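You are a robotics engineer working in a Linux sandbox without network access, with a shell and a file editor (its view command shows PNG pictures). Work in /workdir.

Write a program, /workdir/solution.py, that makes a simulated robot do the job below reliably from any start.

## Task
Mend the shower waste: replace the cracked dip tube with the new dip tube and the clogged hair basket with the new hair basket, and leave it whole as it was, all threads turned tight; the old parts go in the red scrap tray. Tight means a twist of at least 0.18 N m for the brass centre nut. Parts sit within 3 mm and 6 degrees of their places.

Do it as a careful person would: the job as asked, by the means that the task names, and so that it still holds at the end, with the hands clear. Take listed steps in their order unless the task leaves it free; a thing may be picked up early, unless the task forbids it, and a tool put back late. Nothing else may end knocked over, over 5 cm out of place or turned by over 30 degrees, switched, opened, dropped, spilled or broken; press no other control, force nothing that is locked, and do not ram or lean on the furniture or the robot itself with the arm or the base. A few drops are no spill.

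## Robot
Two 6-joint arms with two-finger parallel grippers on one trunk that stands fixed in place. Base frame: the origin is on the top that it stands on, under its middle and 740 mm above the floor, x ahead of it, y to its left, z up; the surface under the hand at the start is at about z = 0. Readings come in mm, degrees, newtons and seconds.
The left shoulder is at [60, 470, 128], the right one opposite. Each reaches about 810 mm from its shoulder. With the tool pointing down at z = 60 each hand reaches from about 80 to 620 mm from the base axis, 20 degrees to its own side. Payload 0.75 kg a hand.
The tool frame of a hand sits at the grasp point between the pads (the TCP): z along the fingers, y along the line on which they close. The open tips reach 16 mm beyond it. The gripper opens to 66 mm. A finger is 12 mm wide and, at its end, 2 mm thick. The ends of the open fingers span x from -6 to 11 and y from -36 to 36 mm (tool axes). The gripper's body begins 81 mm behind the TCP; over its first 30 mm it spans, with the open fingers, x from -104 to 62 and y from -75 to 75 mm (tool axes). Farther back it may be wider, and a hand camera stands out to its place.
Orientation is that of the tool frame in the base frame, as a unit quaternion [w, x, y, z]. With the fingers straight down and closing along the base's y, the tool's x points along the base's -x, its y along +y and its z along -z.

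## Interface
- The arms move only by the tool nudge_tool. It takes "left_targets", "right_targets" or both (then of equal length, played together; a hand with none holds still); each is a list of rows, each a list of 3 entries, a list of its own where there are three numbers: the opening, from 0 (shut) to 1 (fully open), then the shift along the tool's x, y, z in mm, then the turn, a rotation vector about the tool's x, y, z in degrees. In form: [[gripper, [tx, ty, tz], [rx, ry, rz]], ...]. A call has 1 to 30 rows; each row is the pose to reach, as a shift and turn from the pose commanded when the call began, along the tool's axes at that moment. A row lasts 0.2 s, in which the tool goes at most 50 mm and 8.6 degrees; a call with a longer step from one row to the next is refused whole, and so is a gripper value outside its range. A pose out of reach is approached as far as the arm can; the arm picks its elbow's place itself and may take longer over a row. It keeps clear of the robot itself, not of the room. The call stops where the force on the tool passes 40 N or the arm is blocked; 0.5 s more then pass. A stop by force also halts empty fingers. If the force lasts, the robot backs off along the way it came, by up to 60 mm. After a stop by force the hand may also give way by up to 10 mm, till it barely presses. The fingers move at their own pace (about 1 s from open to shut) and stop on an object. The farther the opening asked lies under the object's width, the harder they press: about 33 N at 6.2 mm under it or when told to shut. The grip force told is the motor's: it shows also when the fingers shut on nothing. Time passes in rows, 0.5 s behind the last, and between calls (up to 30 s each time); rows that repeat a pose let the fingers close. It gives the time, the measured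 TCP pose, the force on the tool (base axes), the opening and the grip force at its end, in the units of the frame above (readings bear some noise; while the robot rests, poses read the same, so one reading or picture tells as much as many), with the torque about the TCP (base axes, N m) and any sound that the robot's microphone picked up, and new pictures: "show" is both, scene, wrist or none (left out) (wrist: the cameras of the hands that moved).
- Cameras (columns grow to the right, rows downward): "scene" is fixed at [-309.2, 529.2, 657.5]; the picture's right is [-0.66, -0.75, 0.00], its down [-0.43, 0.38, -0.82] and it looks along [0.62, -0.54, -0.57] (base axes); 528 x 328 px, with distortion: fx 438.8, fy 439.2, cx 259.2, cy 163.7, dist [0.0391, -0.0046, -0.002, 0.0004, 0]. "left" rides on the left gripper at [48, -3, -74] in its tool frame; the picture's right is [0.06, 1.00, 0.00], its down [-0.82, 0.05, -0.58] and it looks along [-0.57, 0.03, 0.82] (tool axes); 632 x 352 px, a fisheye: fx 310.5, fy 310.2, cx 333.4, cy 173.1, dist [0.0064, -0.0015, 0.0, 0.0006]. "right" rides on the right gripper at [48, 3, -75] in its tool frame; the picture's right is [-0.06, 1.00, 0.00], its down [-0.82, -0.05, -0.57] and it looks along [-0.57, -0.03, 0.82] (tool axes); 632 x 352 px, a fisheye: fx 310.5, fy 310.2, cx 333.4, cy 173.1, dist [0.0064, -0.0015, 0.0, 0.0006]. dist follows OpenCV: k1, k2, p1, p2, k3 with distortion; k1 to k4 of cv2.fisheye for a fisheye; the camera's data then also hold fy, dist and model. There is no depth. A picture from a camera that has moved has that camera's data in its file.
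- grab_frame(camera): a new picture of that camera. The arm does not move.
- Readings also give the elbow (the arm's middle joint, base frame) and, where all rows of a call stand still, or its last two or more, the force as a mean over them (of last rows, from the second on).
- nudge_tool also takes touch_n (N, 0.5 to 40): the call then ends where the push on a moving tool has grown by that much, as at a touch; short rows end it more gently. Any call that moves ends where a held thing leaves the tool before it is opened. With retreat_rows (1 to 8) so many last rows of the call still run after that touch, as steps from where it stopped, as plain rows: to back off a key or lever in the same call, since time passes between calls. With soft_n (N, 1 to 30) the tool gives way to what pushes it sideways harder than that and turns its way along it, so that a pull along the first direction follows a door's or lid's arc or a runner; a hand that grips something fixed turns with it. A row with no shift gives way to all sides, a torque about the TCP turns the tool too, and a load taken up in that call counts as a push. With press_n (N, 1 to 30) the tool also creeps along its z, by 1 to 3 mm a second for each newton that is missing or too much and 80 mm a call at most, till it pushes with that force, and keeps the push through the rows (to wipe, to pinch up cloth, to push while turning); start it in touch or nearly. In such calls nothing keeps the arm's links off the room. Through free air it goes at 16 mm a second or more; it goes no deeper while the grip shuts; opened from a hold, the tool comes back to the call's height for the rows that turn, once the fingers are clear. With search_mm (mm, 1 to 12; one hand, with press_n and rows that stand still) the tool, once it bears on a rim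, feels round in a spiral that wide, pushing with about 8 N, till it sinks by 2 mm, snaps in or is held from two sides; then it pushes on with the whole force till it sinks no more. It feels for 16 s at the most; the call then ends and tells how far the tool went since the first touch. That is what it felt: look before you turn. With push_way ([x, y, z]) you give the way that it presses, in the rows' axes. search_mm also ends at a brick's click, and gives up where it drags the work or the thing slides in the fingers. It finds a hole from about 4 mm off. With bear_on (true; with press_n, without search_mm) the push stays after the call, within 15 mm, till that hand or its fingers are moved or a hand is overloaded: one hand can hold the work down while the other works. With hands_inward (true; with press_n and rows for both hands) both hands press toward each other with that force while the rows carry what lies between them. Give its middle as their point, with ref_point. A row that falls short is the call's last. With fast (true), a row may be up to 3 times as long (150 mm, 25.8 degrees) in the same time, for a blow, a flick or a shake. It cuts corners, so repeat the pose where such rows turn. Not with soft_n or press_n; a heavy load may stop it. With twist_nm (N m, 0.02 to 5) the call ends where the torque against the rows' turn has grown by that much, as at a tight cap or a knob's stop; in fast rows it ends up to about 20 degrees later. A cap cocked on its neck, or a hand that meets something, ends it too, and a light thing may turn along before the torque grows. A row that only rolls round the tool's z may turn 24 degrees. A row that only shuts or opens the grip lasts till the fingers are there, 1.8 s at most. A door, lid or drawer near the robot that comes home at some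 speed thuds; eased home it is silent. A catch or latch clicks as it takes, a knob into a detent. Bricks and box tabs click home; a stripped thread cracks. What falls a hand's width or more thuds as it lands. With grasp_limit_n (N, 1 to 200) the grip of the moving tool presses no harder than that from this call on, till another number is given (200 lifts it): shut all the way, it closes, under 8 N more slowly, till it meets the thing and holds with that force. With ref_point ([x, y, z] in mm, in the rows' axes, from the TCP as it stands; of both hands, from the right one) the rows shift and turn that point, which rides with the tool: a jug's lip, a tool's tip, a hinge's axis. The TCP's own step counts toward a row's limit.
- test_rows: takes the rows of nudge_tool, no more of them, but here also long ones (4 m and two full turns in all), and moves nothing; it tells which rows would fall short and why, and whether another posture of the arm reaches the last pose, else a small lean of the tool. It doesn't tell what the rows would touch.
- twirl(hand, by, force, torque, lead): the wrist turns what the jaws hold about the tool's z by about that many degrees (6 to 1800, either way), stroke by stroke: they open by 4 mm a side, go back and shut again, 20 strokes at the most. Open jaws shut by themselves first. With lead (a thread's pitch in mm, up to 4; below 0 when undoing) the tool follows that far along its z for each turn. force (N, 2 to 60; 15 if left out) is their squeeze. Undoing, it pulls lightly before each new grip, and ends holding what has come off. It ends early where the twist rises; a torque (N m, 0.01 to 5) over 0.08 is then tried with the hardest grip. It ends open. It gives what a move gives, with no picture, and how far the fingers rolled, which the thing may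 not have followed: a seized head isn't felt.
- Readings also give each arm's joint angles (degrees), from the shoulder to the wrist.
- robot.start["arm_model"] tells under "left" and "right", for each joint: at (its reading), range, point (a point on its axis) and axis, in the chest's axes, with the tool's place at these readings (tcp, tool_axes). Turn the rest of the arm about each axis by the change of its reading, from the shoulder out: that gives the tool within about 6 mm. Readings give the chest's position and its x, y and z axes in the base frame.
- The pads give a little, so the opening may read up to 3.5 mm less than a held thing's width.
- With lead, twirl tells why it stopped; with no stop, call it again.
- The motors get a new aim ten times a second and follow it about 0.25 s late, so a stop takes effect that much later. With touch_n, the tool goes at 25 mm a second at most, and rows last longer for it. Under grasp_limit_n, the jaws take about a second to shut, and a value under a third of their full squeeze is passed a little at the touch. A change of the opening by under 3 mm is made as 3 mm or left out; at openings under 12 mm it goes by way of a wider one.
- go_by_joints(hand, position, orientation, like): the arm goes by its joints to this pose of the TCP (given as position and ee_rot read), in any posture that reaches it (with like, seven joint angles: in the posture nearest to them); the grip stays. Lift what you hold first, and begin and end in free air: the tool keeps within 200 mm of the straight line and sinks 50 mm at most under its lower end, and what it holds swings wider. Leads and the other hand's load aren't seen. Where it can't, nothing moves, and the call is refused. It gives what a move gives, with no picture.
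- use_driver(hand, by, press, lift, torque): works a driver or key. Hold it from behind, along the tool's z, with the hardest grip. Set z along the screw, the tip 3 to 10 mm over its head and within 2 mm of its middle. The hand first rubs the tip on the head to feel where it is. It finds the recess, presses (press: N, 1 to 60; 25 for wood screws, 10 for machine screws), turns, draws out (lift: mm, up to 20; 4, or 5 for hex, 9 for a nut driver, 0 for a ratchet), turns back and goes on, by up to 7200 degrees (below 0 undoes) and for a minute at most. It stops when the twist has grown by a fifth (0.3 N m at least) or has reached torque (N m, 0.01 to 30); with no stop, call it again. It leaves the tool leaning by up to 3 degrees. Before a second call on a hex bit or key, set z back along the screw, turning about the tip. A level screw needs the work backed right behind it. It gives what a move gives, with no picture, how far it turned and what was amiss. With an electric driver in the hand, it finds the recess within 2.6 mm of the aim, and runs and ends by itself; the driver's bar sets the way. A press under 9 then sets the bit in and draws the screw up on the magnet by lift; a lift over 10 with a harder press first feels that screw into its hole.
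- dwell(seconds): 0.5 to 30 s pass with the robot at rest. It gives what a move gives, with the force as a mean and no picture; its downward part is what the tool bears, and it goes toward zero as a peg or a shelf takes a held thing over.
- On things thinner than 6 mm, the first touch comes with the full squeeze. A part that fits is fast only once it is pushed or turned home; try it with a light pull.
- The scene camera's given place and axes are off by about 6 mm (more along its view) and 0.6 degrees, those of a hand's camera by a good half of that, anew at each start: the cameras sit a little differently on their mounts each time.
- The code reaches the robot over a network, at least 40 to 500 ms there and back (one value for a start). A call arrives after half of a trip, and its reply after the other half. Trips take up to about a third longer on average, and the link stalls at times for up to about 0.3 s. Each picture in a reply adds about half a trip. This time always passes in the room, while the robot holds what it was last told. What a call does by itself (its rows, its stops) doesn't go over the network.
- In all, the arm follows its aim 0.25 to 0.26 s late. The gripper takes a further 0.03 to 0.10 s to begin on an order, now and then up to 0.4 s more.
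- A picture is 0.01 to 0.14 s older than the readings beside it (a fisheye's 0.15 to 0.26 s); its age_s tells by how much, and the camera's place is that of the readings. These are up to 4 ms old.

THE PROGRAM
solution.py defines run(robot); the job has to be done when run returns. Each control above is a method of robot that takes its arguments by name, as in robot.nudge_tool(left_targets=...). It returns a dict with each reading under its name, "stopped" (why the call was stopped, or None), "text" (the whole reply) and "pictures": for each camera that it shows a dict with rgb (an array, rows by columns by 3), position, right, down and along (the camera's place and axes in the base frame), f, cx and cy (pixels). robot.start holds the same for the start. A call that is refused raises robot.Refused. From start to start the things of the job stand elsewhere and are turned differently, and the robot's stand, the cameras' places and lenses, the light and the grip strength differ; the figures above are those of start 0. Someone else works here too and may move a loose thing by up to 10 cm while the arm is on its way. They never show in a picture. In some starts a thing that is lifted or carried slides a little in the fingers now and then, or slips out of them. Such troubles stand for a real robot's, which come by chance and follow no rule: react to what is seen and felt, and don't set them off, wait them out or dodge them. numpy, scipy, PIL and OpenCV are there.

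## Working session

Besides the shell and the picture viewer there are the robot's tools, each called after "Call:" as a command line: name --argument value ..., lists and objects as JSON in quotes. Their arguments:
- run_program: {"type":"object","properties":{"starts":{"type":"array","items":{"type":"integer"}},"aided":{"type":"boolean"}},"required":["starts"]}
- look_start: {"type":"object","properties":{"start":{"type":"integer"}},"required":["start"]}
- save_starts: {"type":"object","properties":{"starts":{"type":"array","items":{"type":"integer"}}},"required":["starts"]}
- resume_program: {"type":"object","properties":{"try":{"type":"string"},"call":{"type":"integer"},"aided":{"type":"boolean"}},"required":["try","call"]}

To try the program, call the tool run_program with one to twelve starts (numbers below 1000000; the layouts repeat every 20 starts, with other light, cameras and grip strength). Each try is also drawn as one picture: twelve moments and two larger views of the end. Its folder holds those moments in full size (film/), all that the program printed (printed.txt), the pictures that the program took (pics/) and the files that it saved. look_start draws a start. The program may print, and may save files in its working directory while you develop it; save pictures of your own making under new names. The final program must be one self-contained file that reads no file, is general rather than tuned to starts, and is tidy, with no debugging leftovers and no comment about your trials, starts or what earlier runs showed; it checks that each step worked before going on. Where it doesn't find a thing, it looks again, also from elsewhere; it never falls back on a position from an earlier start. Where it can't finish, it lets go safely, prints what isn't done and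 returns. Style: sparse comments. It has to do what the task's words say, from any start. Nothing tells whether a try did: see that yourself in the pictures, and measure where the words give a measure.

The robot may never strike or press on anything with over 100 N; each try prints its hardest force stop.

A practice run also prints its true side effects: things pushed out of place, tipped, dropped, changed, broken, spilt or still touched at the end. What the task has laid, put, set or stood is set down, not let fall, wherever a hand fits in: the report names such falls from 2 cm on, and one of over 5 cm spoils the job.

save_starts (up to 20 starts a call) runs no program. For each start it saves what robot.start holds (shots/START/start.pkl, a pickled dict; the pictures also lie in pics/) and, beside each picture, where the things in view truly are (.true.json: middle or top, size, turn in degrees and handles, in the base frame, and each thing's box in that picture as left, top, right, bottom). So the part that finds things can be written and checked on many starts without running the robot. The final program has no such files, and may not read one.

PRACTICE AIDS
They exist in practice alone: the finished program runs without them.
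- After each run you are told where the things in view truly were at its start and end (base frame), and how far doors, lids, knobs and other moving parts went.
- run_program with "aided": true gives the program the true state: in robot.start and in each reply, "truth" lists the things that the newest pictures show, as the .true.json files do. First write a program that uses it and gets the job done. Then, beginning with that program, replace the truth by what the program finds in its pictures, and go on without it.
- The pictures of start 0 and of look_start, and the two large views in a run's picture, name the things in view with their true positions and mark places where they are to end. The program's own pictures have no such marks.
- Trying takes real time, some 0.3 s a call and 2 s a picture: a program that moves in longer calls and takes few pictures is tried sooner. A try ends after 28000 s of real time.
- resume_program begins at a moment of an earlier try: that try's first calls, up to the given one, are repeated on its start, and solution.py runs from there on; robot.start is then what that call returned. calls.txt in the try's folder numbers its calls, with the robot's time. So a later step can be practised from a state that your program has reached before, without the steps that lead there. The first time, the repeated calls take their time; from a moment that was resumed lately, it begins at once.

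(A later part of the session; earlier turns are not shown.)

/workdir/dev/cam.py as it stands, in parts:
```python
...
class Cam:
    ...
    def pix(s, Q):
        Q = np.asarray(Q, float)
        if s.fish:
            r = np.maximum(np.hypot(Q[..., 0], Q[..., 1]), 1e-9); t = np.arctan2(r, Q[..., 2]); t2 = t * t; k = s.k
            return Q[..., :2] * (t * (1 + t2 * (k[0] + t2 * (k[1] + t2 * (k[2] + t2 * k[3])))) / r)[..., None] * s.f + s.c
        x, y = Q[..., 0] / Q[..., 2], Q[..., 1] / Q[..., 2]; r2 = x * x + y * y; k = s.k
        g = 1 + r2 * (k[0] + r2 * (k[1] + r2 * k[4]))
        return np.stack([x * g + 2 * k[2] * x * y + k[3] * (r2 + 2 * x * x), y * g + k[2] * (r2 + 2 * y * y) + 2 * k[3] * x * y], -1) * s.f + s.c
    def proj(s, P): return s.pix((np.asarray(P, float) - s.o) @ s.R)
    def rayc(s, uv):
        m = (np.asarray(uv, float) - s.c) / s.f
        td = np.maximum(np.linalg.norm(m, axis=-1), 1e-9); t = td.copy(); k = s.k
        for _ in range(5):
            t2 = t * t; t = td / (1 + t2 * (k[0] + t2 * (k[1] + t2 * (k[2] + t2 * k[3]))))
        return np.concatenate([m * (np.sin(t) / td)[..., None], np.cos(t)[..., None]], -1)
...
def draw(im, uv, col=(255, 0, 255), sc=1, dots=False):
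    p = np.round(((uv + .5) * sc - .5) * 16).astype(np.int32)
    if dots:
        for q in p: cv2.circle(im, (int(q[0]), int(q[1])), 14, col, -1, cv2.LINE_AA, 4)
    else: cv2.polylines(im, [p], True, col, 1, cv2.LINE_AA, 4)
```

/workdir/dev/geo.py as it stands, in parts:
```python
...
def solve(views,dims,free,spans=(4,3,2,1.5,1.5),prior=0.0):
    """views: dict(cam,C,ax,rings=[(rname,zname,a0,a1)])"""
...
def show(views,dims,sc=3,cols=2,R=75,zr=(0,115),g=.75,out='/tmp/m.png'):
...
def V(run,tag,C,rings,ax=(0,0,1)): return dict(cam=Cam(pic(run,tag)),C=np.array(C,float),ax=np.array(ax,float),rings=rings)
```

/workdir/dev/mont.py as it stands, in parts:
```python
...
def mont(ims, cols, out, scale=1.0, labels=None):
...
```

View /tmp/m.png

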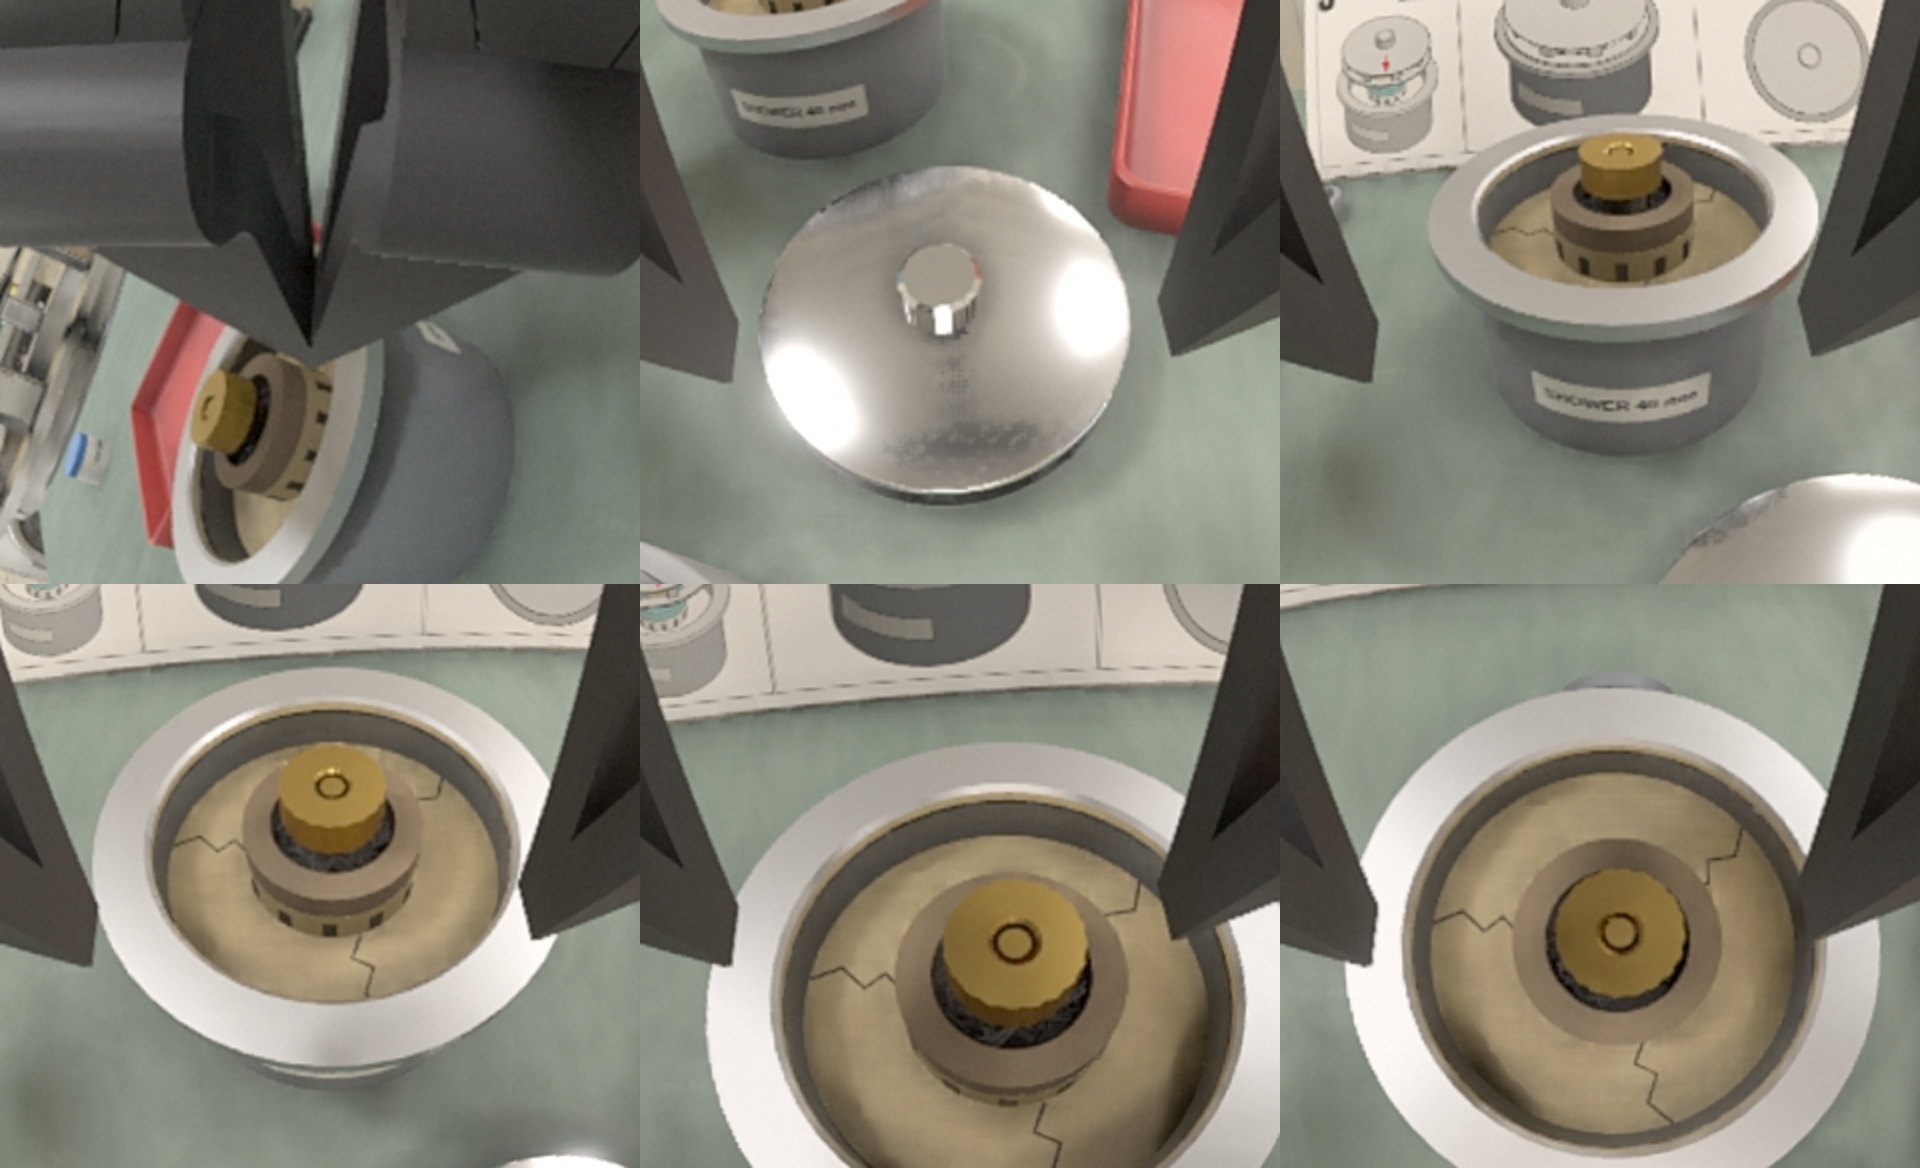

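```bash
cd /workdir; cat > /tmp/a.py <<'EOF'
import sys; sys.path.insert(0,'dev')
from geo import *
def init(v,r,z,px,x0,y0,sc):
    """fit C from hand-picked pixels (in the flipped crop) on ring r,z"""
    uv=np.array([631,351])-(np.array(px)/sc+[x0,y0]); cam=v['cam']; d=cam.rayc(uv)@cam.R.T
    def res(C):
        P=cam.o+d*((C[2]+z-cam.o[2])/d[:,2])[:,None]; return np.linalg.norm(P[:,:2]-C[:2],axis=1)-r
    v['C']=least_squares(res,v['C']).x; print(v['C'])
D=dict(zf=75,zfb=69,rb=55,rf=65,ri=50,rn=12.5,rk=23.5,rt=48,zt=54,zi=72,rs=3.5)
C=[271,-39,0]; r='008_start0'
vs=[V(r,'in0',C,[('rf','zf',-180,180),('rf','zfb',-50,50),('rb',0,-50,50),('rn',90,-180,180),('rk',75,-120,120)]),
V(r,'in1',C,[('rf','zf',-60,60),('rf','zf',110,250),('rn',90,-180,180),('rk',75,-130,130),('rt','zt',90,270)]),
V(r,'in3',C,[('rf','zf',60,110),('rf','zf',150,230),('rf','zf',-110,-60),('rn',90,-180,180),('rk',75,-130,130),('rt','zt',70,290)]),
V(r,'in4',C,[('rf','zf',-180,180),('rn',90,-180,180),('rk',75,-180,180)])]
init(vs[0],65,75,[(150,215),(345,115),(537,210),(345,322)],140,60,2)
init(vs[1],65,75,[(93,285),(335,83),(335,482),(180,430)],140,60,2)
init(vs[2],65,75,[(67,430),(365,158),(600,260),(150,250)],140,60,2)
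init(vs[3],65,75,[(66,390),(338,102),(598,370),(510,165)],140,60,2)
D=solve(vs,D,[],(4,3,2))
D=solve(vs,D,['zf','zfb','rb','rf','rn','rk','rt','zt'],(5,4,3,2,2,1.5))
show(vs,D,cols=2,sc=3)
EOF
python3 /tmp/a.py
```

```text
[271.85626691 -50.88768581   4.67950037]
[268.95069947 -47.60422743   7.09714279]
[264.00252577 -48.89189788  12.14150488]
[269.7028558  -46.93151324  14.71631245]
{} med 0.48
  C [269.9 -52.    7.6] tilt [-0.3  1.7]
  C [266.7 -50.   11.1] tilt [0.6 1.9]
  C [266.1 -47.7  11.6] tilt [-1.7  0.1]
  C [268.  -49.9  39.5] tilt [-0.1  3.8]
{'zf': 74.1, 'zfb': 68.21, 'rb': 54.07, 'rf': 65.52, 'rn': 13.4, 'rk': 24.29, 'rt': 48.95, 'zt': 54.46} med 0.14
  C [268.9 -52.    7.5] tilt [0.8 1.7]
  C [266.2 -49.8  10. ] tilt [1.7 1.6]
  C [267.2 -48.7  10.4] tilt [-1.2  1.2]
  C [262.7 -53.6  28.6] tilt [3.6 5.9]
```

View /tmp/m.png

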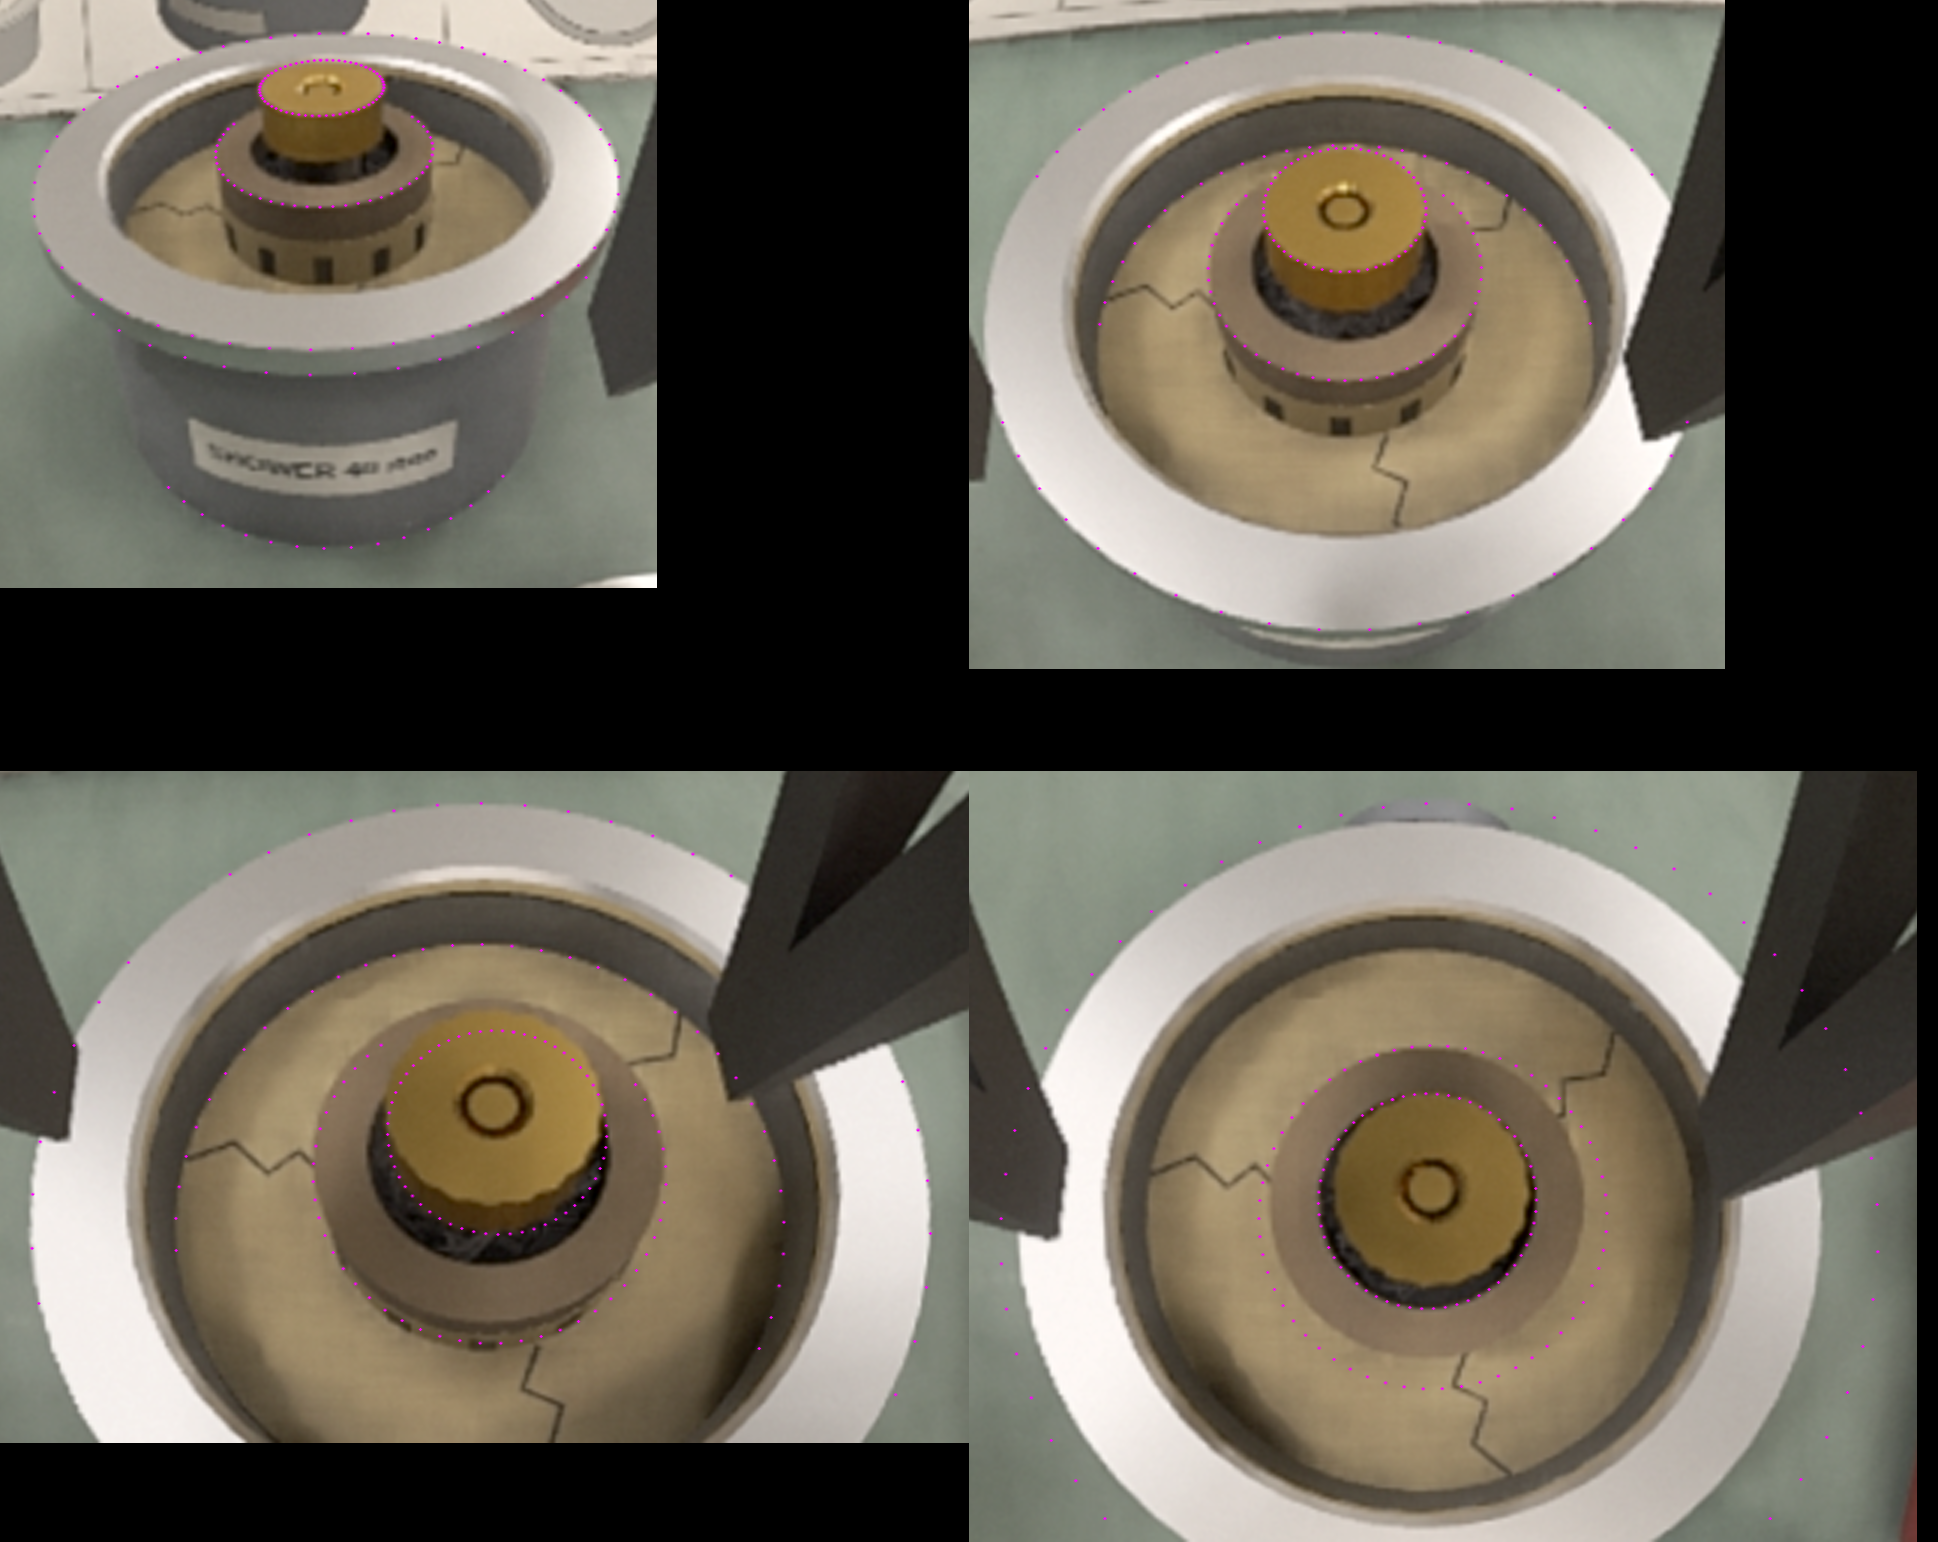

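```bash
cd /workdir; cat > /tmp/a.py <<'EOF'
import sys; sys.path.insert(0,'dev')
from geo import *
np.set_printoptions(precision=2,suppress=True,linewidth=150)
ims=[]
def tool(d,h):
    q=d[h+'_ee_rot']; return np.array(d[h+'_position']),Rot.from_quat([q[1],q[2],q[3],q[0]]).as_matrix()
for s in range(20):
    d=pickle.load(open(f'shots/{s}/start.pkl','rb'))
    for h in ('left','right'):
        c=Cam(d['pictures'][h]); p,R=tool(d,h)
        if s<6: print(s,h,R.T@(c.o-p),(R.T@c.R)[:,2],(R.T@c.R)[:,0],c.f,c.c,d[h+'_width'],p,c.rgb.shape)
        if s in (0,14) :
            im=cv2.resize((255*(c.rgb/255.)**.6).astype(np.uint8),None,fx=1.5,fy=1.5,interpolation=cv2.INTER_CUBIC)
            for sy in (-1,1): draw(im,c.proj(p+np.array([[-6,sy*33,16],[6,sy*33,16],[0,sy*33,0]])@R.T),sc=1.5)
            ims.append(im[::-1,::-1])
mont(ims,2,'/tmp/m.png')
EOF
python3 /tmp/a.py
```

```text
0 left [ 48.33  -3.24 -74.57] [-0.57  0.04  0.82] [0.06 1.   0.  ] [310.5 310.2] [333.4 173.1] 66.0 [311.  167.  235.7] (352, 632, 3)
0 right [ 47.73   2.68 -74.86] [-0.57 -0.03  0.82] [-0.06  1.   -0.  ] [310.5 310.2] [333.4 173.1] 66.0 [ 313.7 -160.6  236.1] (352, 632, 3)
1 left [ 48.74  -2.69 -74.75] [-0.58  0.04  0.82] [ 0.06  1.   -0.  ] [310.5 310.2] [333.4 173.1] 65.9 [320.5 148.1 267.4] (352, 632, 3)
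1 right [ 47.68   2.43 -75.06] [-0.58 -0.03  0.82] [-0.06  1.   -0.  ] [310.5 310.2] [333.4 173.1] 65.9 [338.7 -98.1 235.4] (352, 632, 3)
2 left [ 47.48  -2.23 -74.76] [-0.57  0.03  0.82] [0.06 1.   0.  ] [310.5 310.2] [333.4 173.1] 66.0 [349.6  45.2 235.1] (352, 632, 3)
2 right [ 48.19   2.84 -74.95] [-0.57 -0.04  0.82] [-0.06  1.    0.  ] [310.5 310.2] [333.4 173.1] 66.0 [ 335.3 -249.7  272.3] (352, 632, 3)
3 left [ 47.54  -3.45 -74.45] [-0.57  0.03  0.82] [0.06 1.   0.  ] [310.5 310.2] [333.4 173.1] 66.1 [316.5 272.9 280. ] (352, 632, 3)
3 right [ 47.94   3.34 -75.08] [-0.57 -0.04  0.82] [-0.06  1.    0.  ] [310.5 310.2] [333.4 173.1] 66.1 [345.1 -74.8 234.9] (352, 632, 3)
4 left [ 48.63  -3.14 -74.67] [-0.57  0.03  0.82] [0.06 1.   0.  ] [310.5 310.2] [333.4 173.1] 65.9 [339.1  97.9 264.5] (352, 632, 3)
4 right [ 47.39   2.58 -74.96] [-0.57 -0.04  0.82] [-0.06  1.    0.  ] [310.5 310.2] [333.4 173.1] 65.9 [ 348.9 -227.4  236.4] (352, 632, 3)
5 left [ 47.04  -2.9  -74.57] [-0.57  0.03  0.82] [0.06 1.   0.  ] [310.5 310.2] [333.4 173.1] 66.0 [313.3 162.8 259.4] (352, 632, 3)
5 right [ 48.08   3.38 -75.16] [-0.57 -0.04  0.82] [-0.06  1.    0.  ] [310.5 310.2] [333.4 173.1] 66.0 [ 337.2 -102.3  235.2] (352, 632, 3)
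```

View /tmp/m.png

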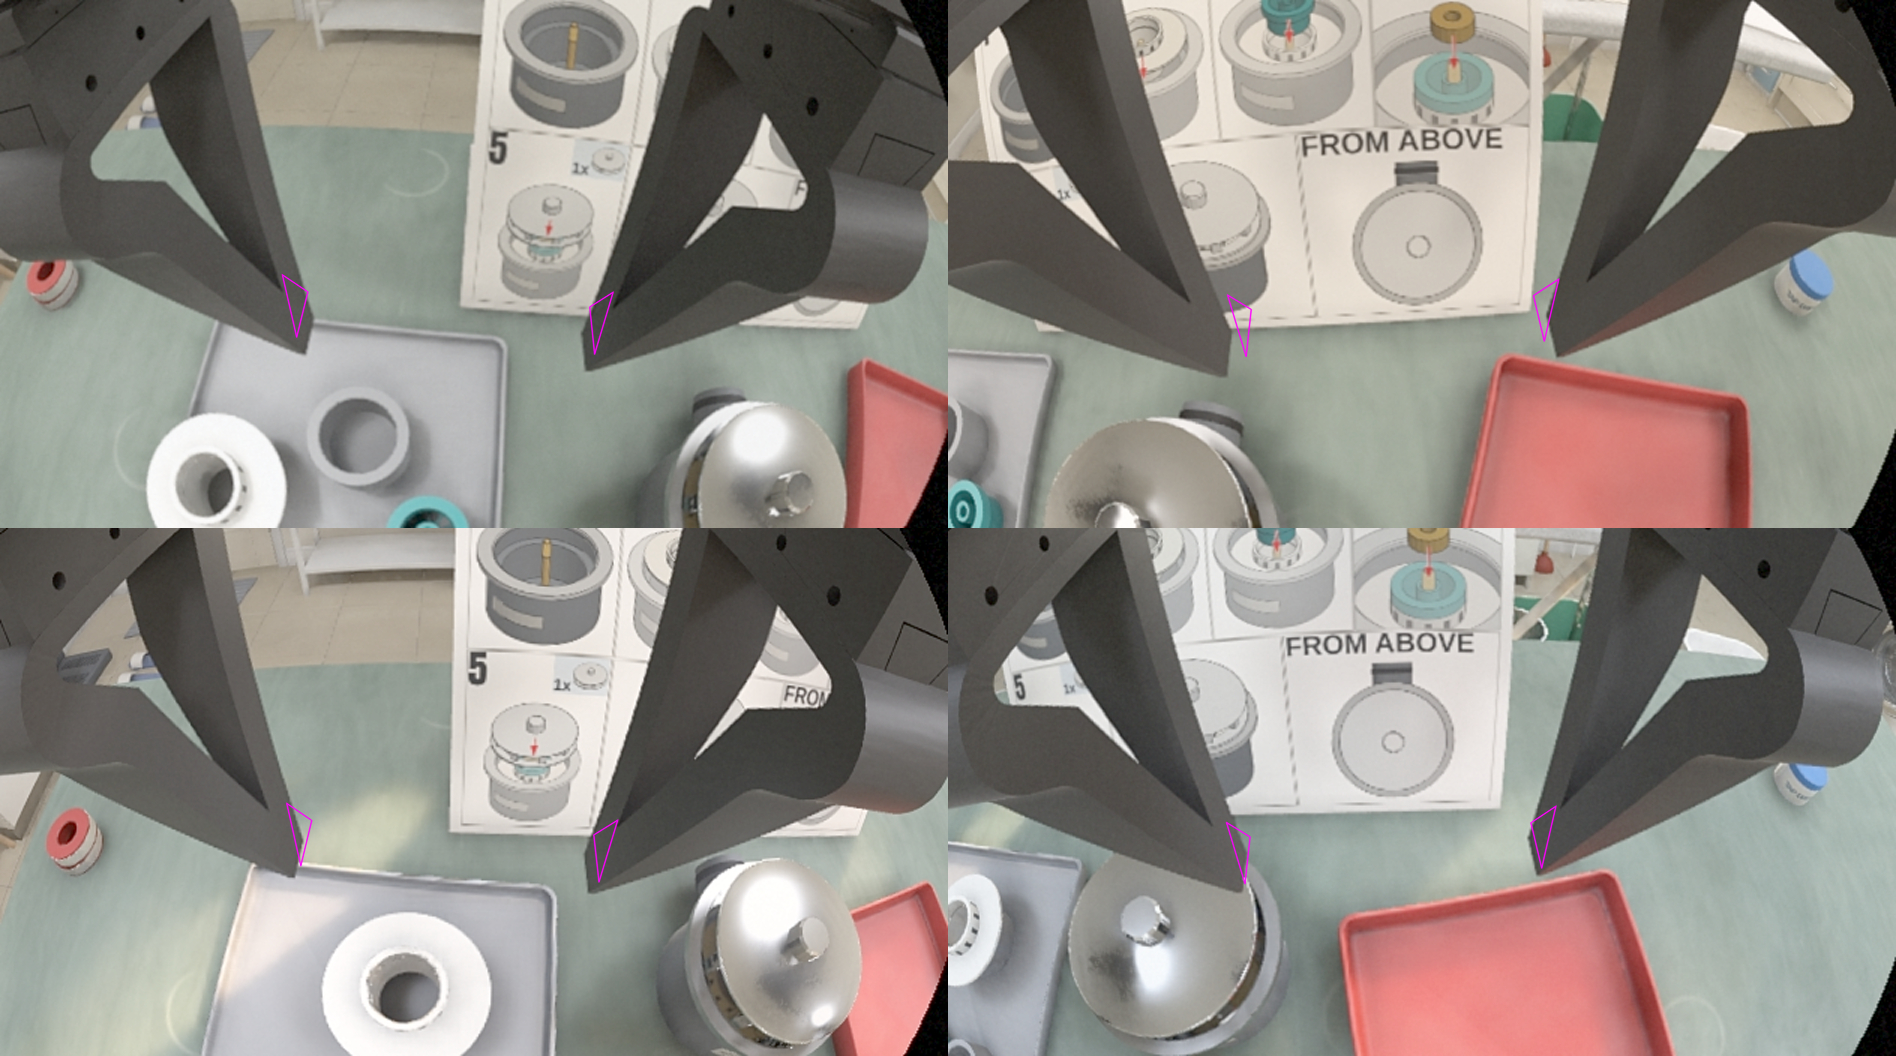

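```bash
cd /workdir; cat > dev/fing.py <<'EOF'
import sys; sys.path.insert(0,'dev')
from geo import *
np.set_printoptions(precision=2,suppress=True,linewidth=150)
def tool(d,h):
    q=d[h+'_ee_rot']; return np.array(d[h+'_position']),Rot.from_quat([q[1],q[2],q[3],q[0]]).as_matrix()
views=[]
for s in range(20):
    d=pickle.load(open(f'shots/{s}/start.pkl','rb'))
    for h in ('left','right'):
        c=Cam(d['pictures'][h]); p,R=tool(d,h)
        views.append(dict(cam=c,o=R.T@(c.o-p),R=R.T@c.R,w=d[h+'_width'],x=np.zeros(6),n=f'{s}{h[0]}',img=np.log(cv2.GaussianBlur(c.rgb.max(2).astype(np.float32),(0,0),.7)+10)))
# A far edge, B far corner, C near corner, D outer edge
def poly(m): return np.array([[m[0],0,-25],[m[1],0,m[2]],[m[3],0,m[4]],[m[5],m[6],-12]])
def outline(m):
    P=poly(m); t=lambda a,b,n: np.linspace(a,b,n)[:,None]
    return np.concatenate([P[i]+(P[i+1]-P[i])*k for i,k in ((0,t(0,.95,16)),(1,t(.2,.8,8)),(2,t(.1,1,16)))]), np.concatenate([np.tile(P[i+1]-P[i],(n,1)) for i,n in ((0,16),(1,8),(2,16))])
def proj(v,m,x):
    P,T=outline(m); U=[];N=[]
    R=Rot.from_rotvec(x[3:],degrees=True).as_matrix()@v['R']
    for sg in (1,-1):
        f=lambda P: v['cam'].pix(((P+[0,v['w']/2,0])*[1,sg,1]-v['o']-x[:3])@R)
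        u=f(P); t=f(P+T*.01)-u; t/=np.linalg.norm(t,axis=1)[:,None]; U.append(u); N.append(sg*np.c_[t[:,1],-t[:,0]])
    return np.concatenate(U),np.concatenate(N)
samp=lambda im,P: map_coordinates(im,[P[...,1],P[...,0]],order=1,mode='nearest')
m=np.array([-15,-2,16,7.5,16,16,13.])
if __name__=='__main__':
  for it in range(3):
    for v in views:
        if it==0 or it==1:
            best=(-1e9,0)
            for dz in np.arange(-9,9.1,1.5):
                u,n=proj(v,m,np.array([0,0,dz,0,0,0])); g=np.mgrid[-30:31:1.5,-30:31:1.5].reshape(2,-1).T
                P=u[None]+g[:,None]; sc=np.clip(samp(v['img'],P+2.5*n)-samp(v['img'],P-2.5*n),-.6,.6).mean(1); k=sc.argmax()
                if sc[k]>best[0]: best=(sc[k],dz,u+g[k])
            v['x']=np.r_[least_squares(lambda x:(proj(v,m,np.r_[x,0,0,0])[0]-best[2]).ravel(),np.zeros(3)).x,0,0,0]
    for span in (8,4,2):
        for v in views:
            u,n=proj(v,m,v['x']); s=np.arange(-span,span+.01,.2); P=u[:,None]+n[:,None]*s[:,None]; E=np.exp
            G=E(samp(v['img'],P+n[:,None]*.7))-E(samp(v['img'],P-n[:,None]*.7)); k=G.argmax(1); v['q']=u+n*s[k][:,None]; v['ok']=G.max(1)>5
        def res(z):
            o=[]
            for v,x in zip(views,z[7:].reshape(-1,6)):
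                u,n=proj(v,z[:7],x); o+= [((u-v['q'])*n).sum(1)*v['ok'],x*[.1,.1,.1,1,1,1]]
            o.append([(z[5]-16)*.3]); return np.concatenate(o)
        from scipy.sparse import lil_matrix
        S=lil_matrix((86*len(views)+1,7+6*len(views))); S[:,:7]=1
        for i in range(len(views)): S[86*i:86*i+86,7+6*i:13+6*i]=1
        r=least_squares(res,np.r_[m,np.concatenate([v['x'] for v in views])],loss='soft_l1',f_scale=.5,jac_sparsity=S,max_nfev=30)
        m=r.x[:7]
        for v,x in zip(views,r.x[7:].reshape(-1,6)): v['x']=x
        print(m,np.median(abs(r.fun)))
  X=np.array([v['x'] for v in views]); print(X.mean(0),X.std(0),abs(X).max(0)); print(X[:2]); print([ (v['n'],np.round(np.sqrt(np.mean(f[:80]**2)),2)) for v,f in zip(views,r.fun[:-1].reshape(-1,86))])
  ims=[]
  for v in views[:6]:
    im=cv2.resize((255*(v['cam'].rgb/255.)**.6).astype(np.uint8),None,fx=2,fy=2,interpolation=cv2.INTER_CUBIC); draw(im,proj(v,m,v['x'])[0],sc=2,dots=True); ims.append(im[160:560,260:1060][::-1,::-1])
  mont(ims,2,'/tmp/m.png')
EOF
python3 dev/fing.py | sed 's/np.float64//g'
```

```text
[-9.66 -2.18 17.89  8.19 17.81 16.08  6.24] 0.16238630159475043
[-8.92 -1.95 16.95  8.53 17.01 15.92  7.03] 0.14510907473490572
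[-8.79 -1.87 16.68  8.61 16.71 16.    6.72] 0.15448161754416556
[-8.72 -1.84 16.76  8.67 16.7  16.19  6.29] 0.14248257938220332
[-8.72 -1.81 16.68  8.68 16.69 16.18  6.31] 0.1515443746770262
[-8.74 -1.85 16.6   8.64 16.63 16.09  6.42] 0.1733718780423737
[-8.74 -1.87 16.61  8.64 16.63 16.11  6.36] 0.17556164189973283
[-8.74 -1.86 16.6   8.64 16.63 16.11  6.35] 0.17497263605209148
[-8.74 -1.86 16.6   8.63 16.61 16.02  6.62] 0.17614899665296505
[-0.05 -0.07  0.28 -0.02 -0.   -0.04] [2.41 1.55 4.22 0.44 0.44 0.25] [ 5.66  5.11 12.2   0.92  0.94  0.74]
[[ 1.59  0.46 -7.92  0.22  0.06  0.08]
 [-4.41 -0.81  8.33 -0.   -0.69  0.44]]
[('0l', (0.25)), ('0r', (0.19)), ('1l', (0.27)), ('1r', (0.3)), ('2l', (0.32)), ('2r', (0.17)), ('3l', (0.18)), ('3r', (0.2)), ('4l', (0.18)), ('4r', (0.16)), ('5l', (0.71)), ('5r', (0.36)), ('6l', (0.24)), ('6r', (0.18)), ('7l', (0.25)), ('7r', (0.24)), ('8l', (0.21)), ('8r', (0.37)), ('9l', (0.26)), ('9r', (0.32)), ('10l', (0.15)), ('10r', (0.27)), ('11l', (0.32)), ('11r', (0.21)), ('12l', (0.28)), ('12r', (0.18)), ('13l', (0.31)), ('13r', (0.34)), ('14l', (0.3)), ('14r', (0.26)), ('15l', (0.25)), ('15r', (0.31)), ('16l', (0.3)), ('16r', (0.18)), ('17l', (0.44)), ('17r', (0.31)), ('18l', (0.3)), ('18r', (0.49)), ('19l', (0.19)), ('19r', (0.19))]
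```

View /tmp/m.png

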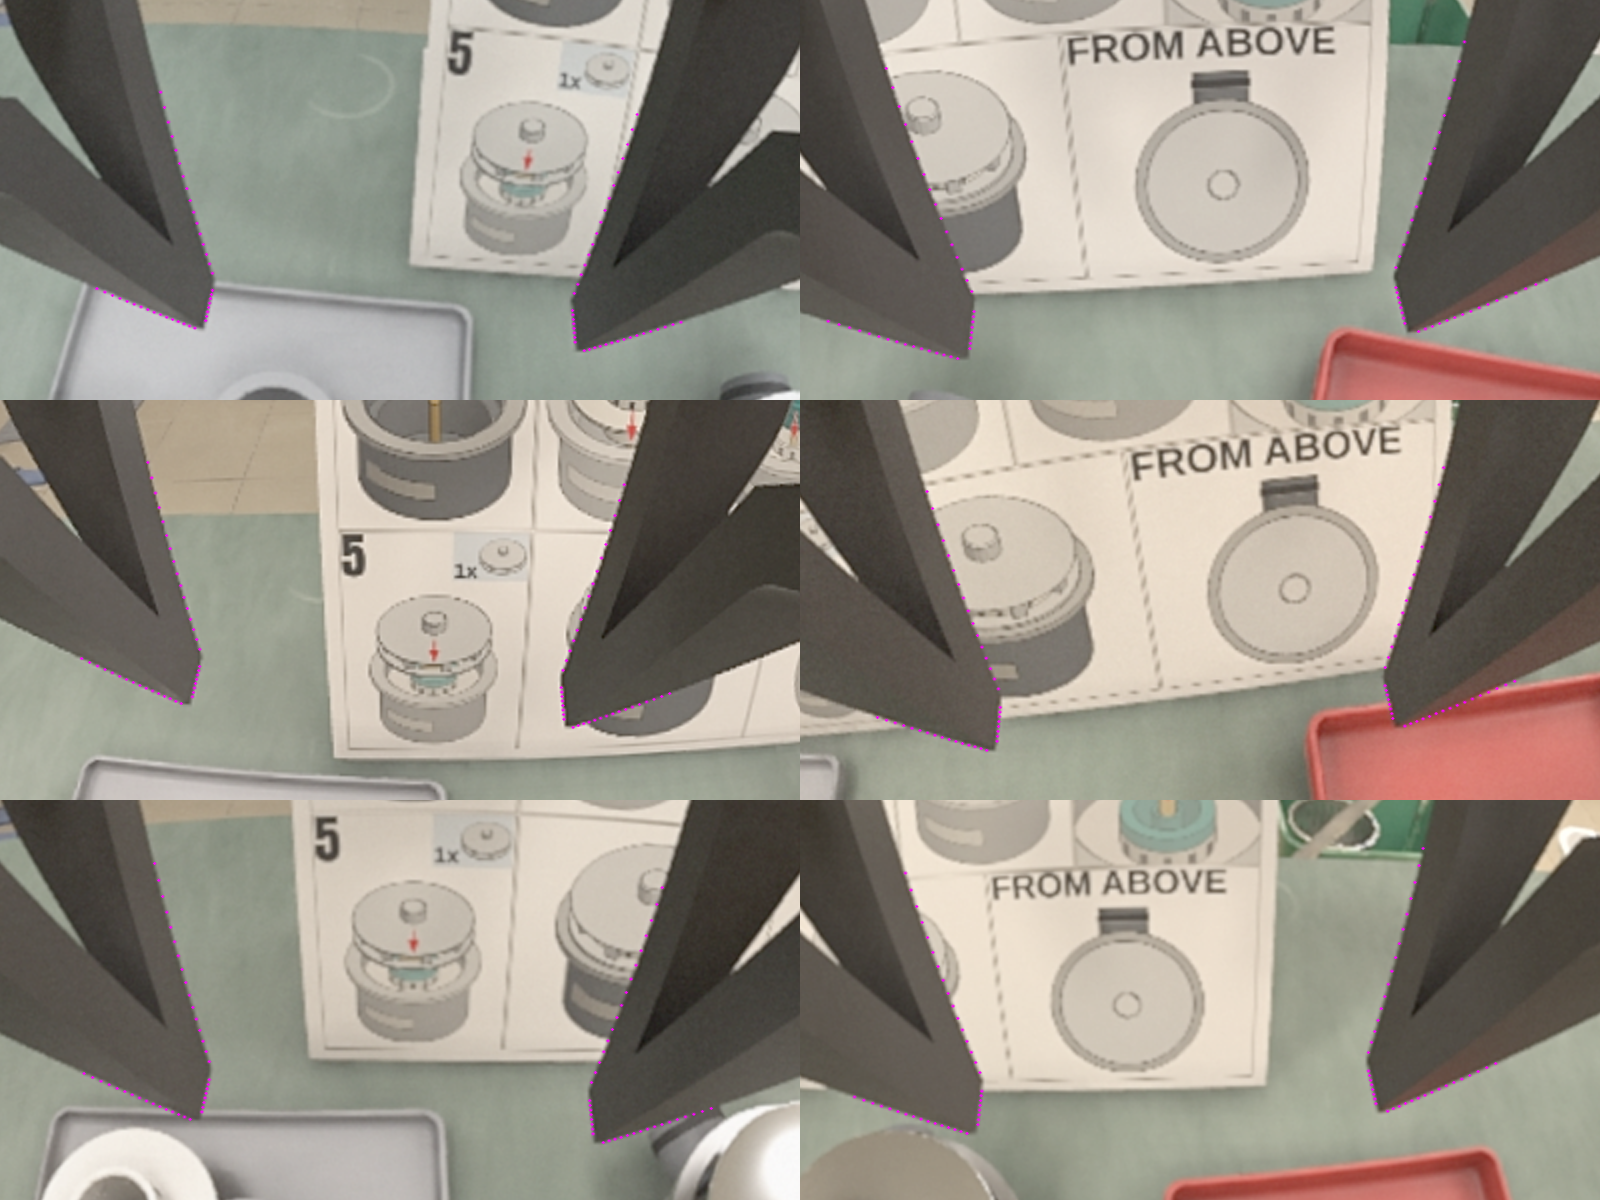

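```bash
cd /workdir; cat >> dev/geo.py <<'EOF'
def init(v,r,z,px,x0=0,y0=0,sc=1):
    uv=np.array([631,351])-(np.array(px)/sc+[x0,y0]); cam=v['cam']; d=cam.rayc(uv)@cam.R.T
    def res(C):
        P=cam.o+d*((C[2]+z-cam.o[2])/d[:,2])[:,None]; return np.linalg.norm(P[:,:2]-C[:2],axis=1)-r
    v['C']=least_squares(res,v['C']).x
EOF
cat > /tmp/a.py <<'EOF'
import sys; sys.path.insert(0,'dev')
from geo import *
r='002_start0'
D=dict(zf=36.5,zfb=33.5,rc=23.5,ri=19.5,rb=23)
C=[269,302,4]
vs=[V(r,'tube',C,[(49.5,'zf',60,300),(49.5,'zfb',-50,50),('rc',48,-180,180),('ri',48,-180,180)]),
V(r,'tube2',C,[(49.5,'zf',-130,130),(49.5,'zfb',-50,50),('rc',48,-180,180),('ri',48,-180,180),('rb',0,-60,60)])]
init(vs[0],23.5,48,[(351,173),(413,128),(476,173),(413,212)],sc=1.4)
init(vs[1],23.5,48,[(220,130),(350,84),(502,140),(370,188)],220,80,4)
D=solve(vs,D,[],(5,4,3))
D=solve(vs,D,list(D),(4,3,2,2,1.5))
show(vs,D,cols=2,sc=4,out='/tmp/m1.png',g=1.3)
D=dict(zl=21,ri=17,rh=7.5,zh=30,rhi=4.5,rb=18)
C=[263,166,4]
vs=[V(r,'basket',C,[(24.5,30,-180,180),(24.5,'zl',-50,50),('ri',30,-180,180),('rh','zh',-180,180),('rhi','zh',-180,180),('rb',0,-50,50)]),
V(r,'tray',C,[(24.5,30,-180,180),('ri',30,-180,180),('rh','zh',-180,180),('rb',0,-40,40)])]
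init(vs[0],24.5,30,[(1254-885,686-493),(1315-885,637-493),(1377-885,686-493),(1315-885,728-493)],sc=1.4)
init(vs[1],24.5,30,[(375,785-493),(419,743-493),(465,785-493),(420,822-493)],sc=1.4)
D=solve(vs,D,[],(3,2))
D=solve(vs,D,list(D),(3,2,2,1.5))
show(vs,D,cols=2,sc=6,out='/tmp/m2.png')
D=dict(zf=74.5,zfb=68.5,zd=91,rk=11,rr=57,zr=75,zk=112)
C=[275,-31,0]
rg=lambda f,d:[(66,74.5,-f,f),(66,68.6,-55,55),(58,'zd',-d,d),('rk','zk',-180,180),('rr','zr',-70,70)]
vs=[V('003_start0','side0',C,rg(100,120)),V('002_start0','body2',C,rg(100,130)+[(54.4,0,-60,60)]),V('002_start0','body',C,[(66,74.5,-70,70),(58,'zd',-180,180),('rk','zk',-180,180),('rr','zr',-30,30)])]
init(vs[0],66,74.5,[(132,270),(480,408),(790,310),(250,365)],200,180,4)
init(vs[1],66,74.5,[(66,290),(410,467),(767,310),(170,410)],200,70,4)
init(vs[2],66,74.5,[(291,320),(420,411),(545,315),(330,383)],sc=1.4)
D=solve(vs,D,['zd','rk','zk','rr','zr'],(3,3,2,2,1.5))
show(vs,D,cols=3,sc=3,out='/tmp/m3.png')
mont([cv2.imread(f'/tmp/m{i}.png')[...,::-1] for i in (1,2,3)],1,'/tmp/m.png')
EOF
python3 /tmp/a.py
```

```text
{} med 0.62
  C [275.3 307.1  -5.4] tilt [-1.1 -2. ]
  C [254.3 300.8  12.6] tilt [ 3.8 -1.8]
{'zf': 37.62, 'zfb': 34.71, 'rc': 24.47, 'ri': 20.69, 'rb': 30.46} med 0.24
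  C [275.1 307.1  -6.3] tilt [ 0.5 -2.4]
  C [270.1 302.8   8. ] tilt [ 0.3 -2.7]
{} med 0.31
  C [269.5 169.1  -4.8] tilt [-0.1 -2.3]
  C [270.2 172.8  -2.9] tilt [ 1.  -2.5]
{'zl': 20.93, 'ri': 16.7, 'rh': 7.99, 'zh': 29.67, 'rhi': 4.34, 'rb': 18.9} med 0.01
  C [270.6 169.1  -5.2] tilt [-1.  -2.3]
  C [271.6 172.9  -4. ] tilt [-0.4 -2.6]
{'zd': 94.14, 'rk': 10.78, 'zk': 112.56, 'rr': 57.9, 'zr': 74.73} med 0.23
  C [266.1 -36.9 -13.8] tilt [-1.  -1.6]
  C [290.3 -28.7  -2.6] tilt [-2.2 -1.7]
  C [286.6 -25.8  -9.8] tilt [-1.9 -0.8]
```

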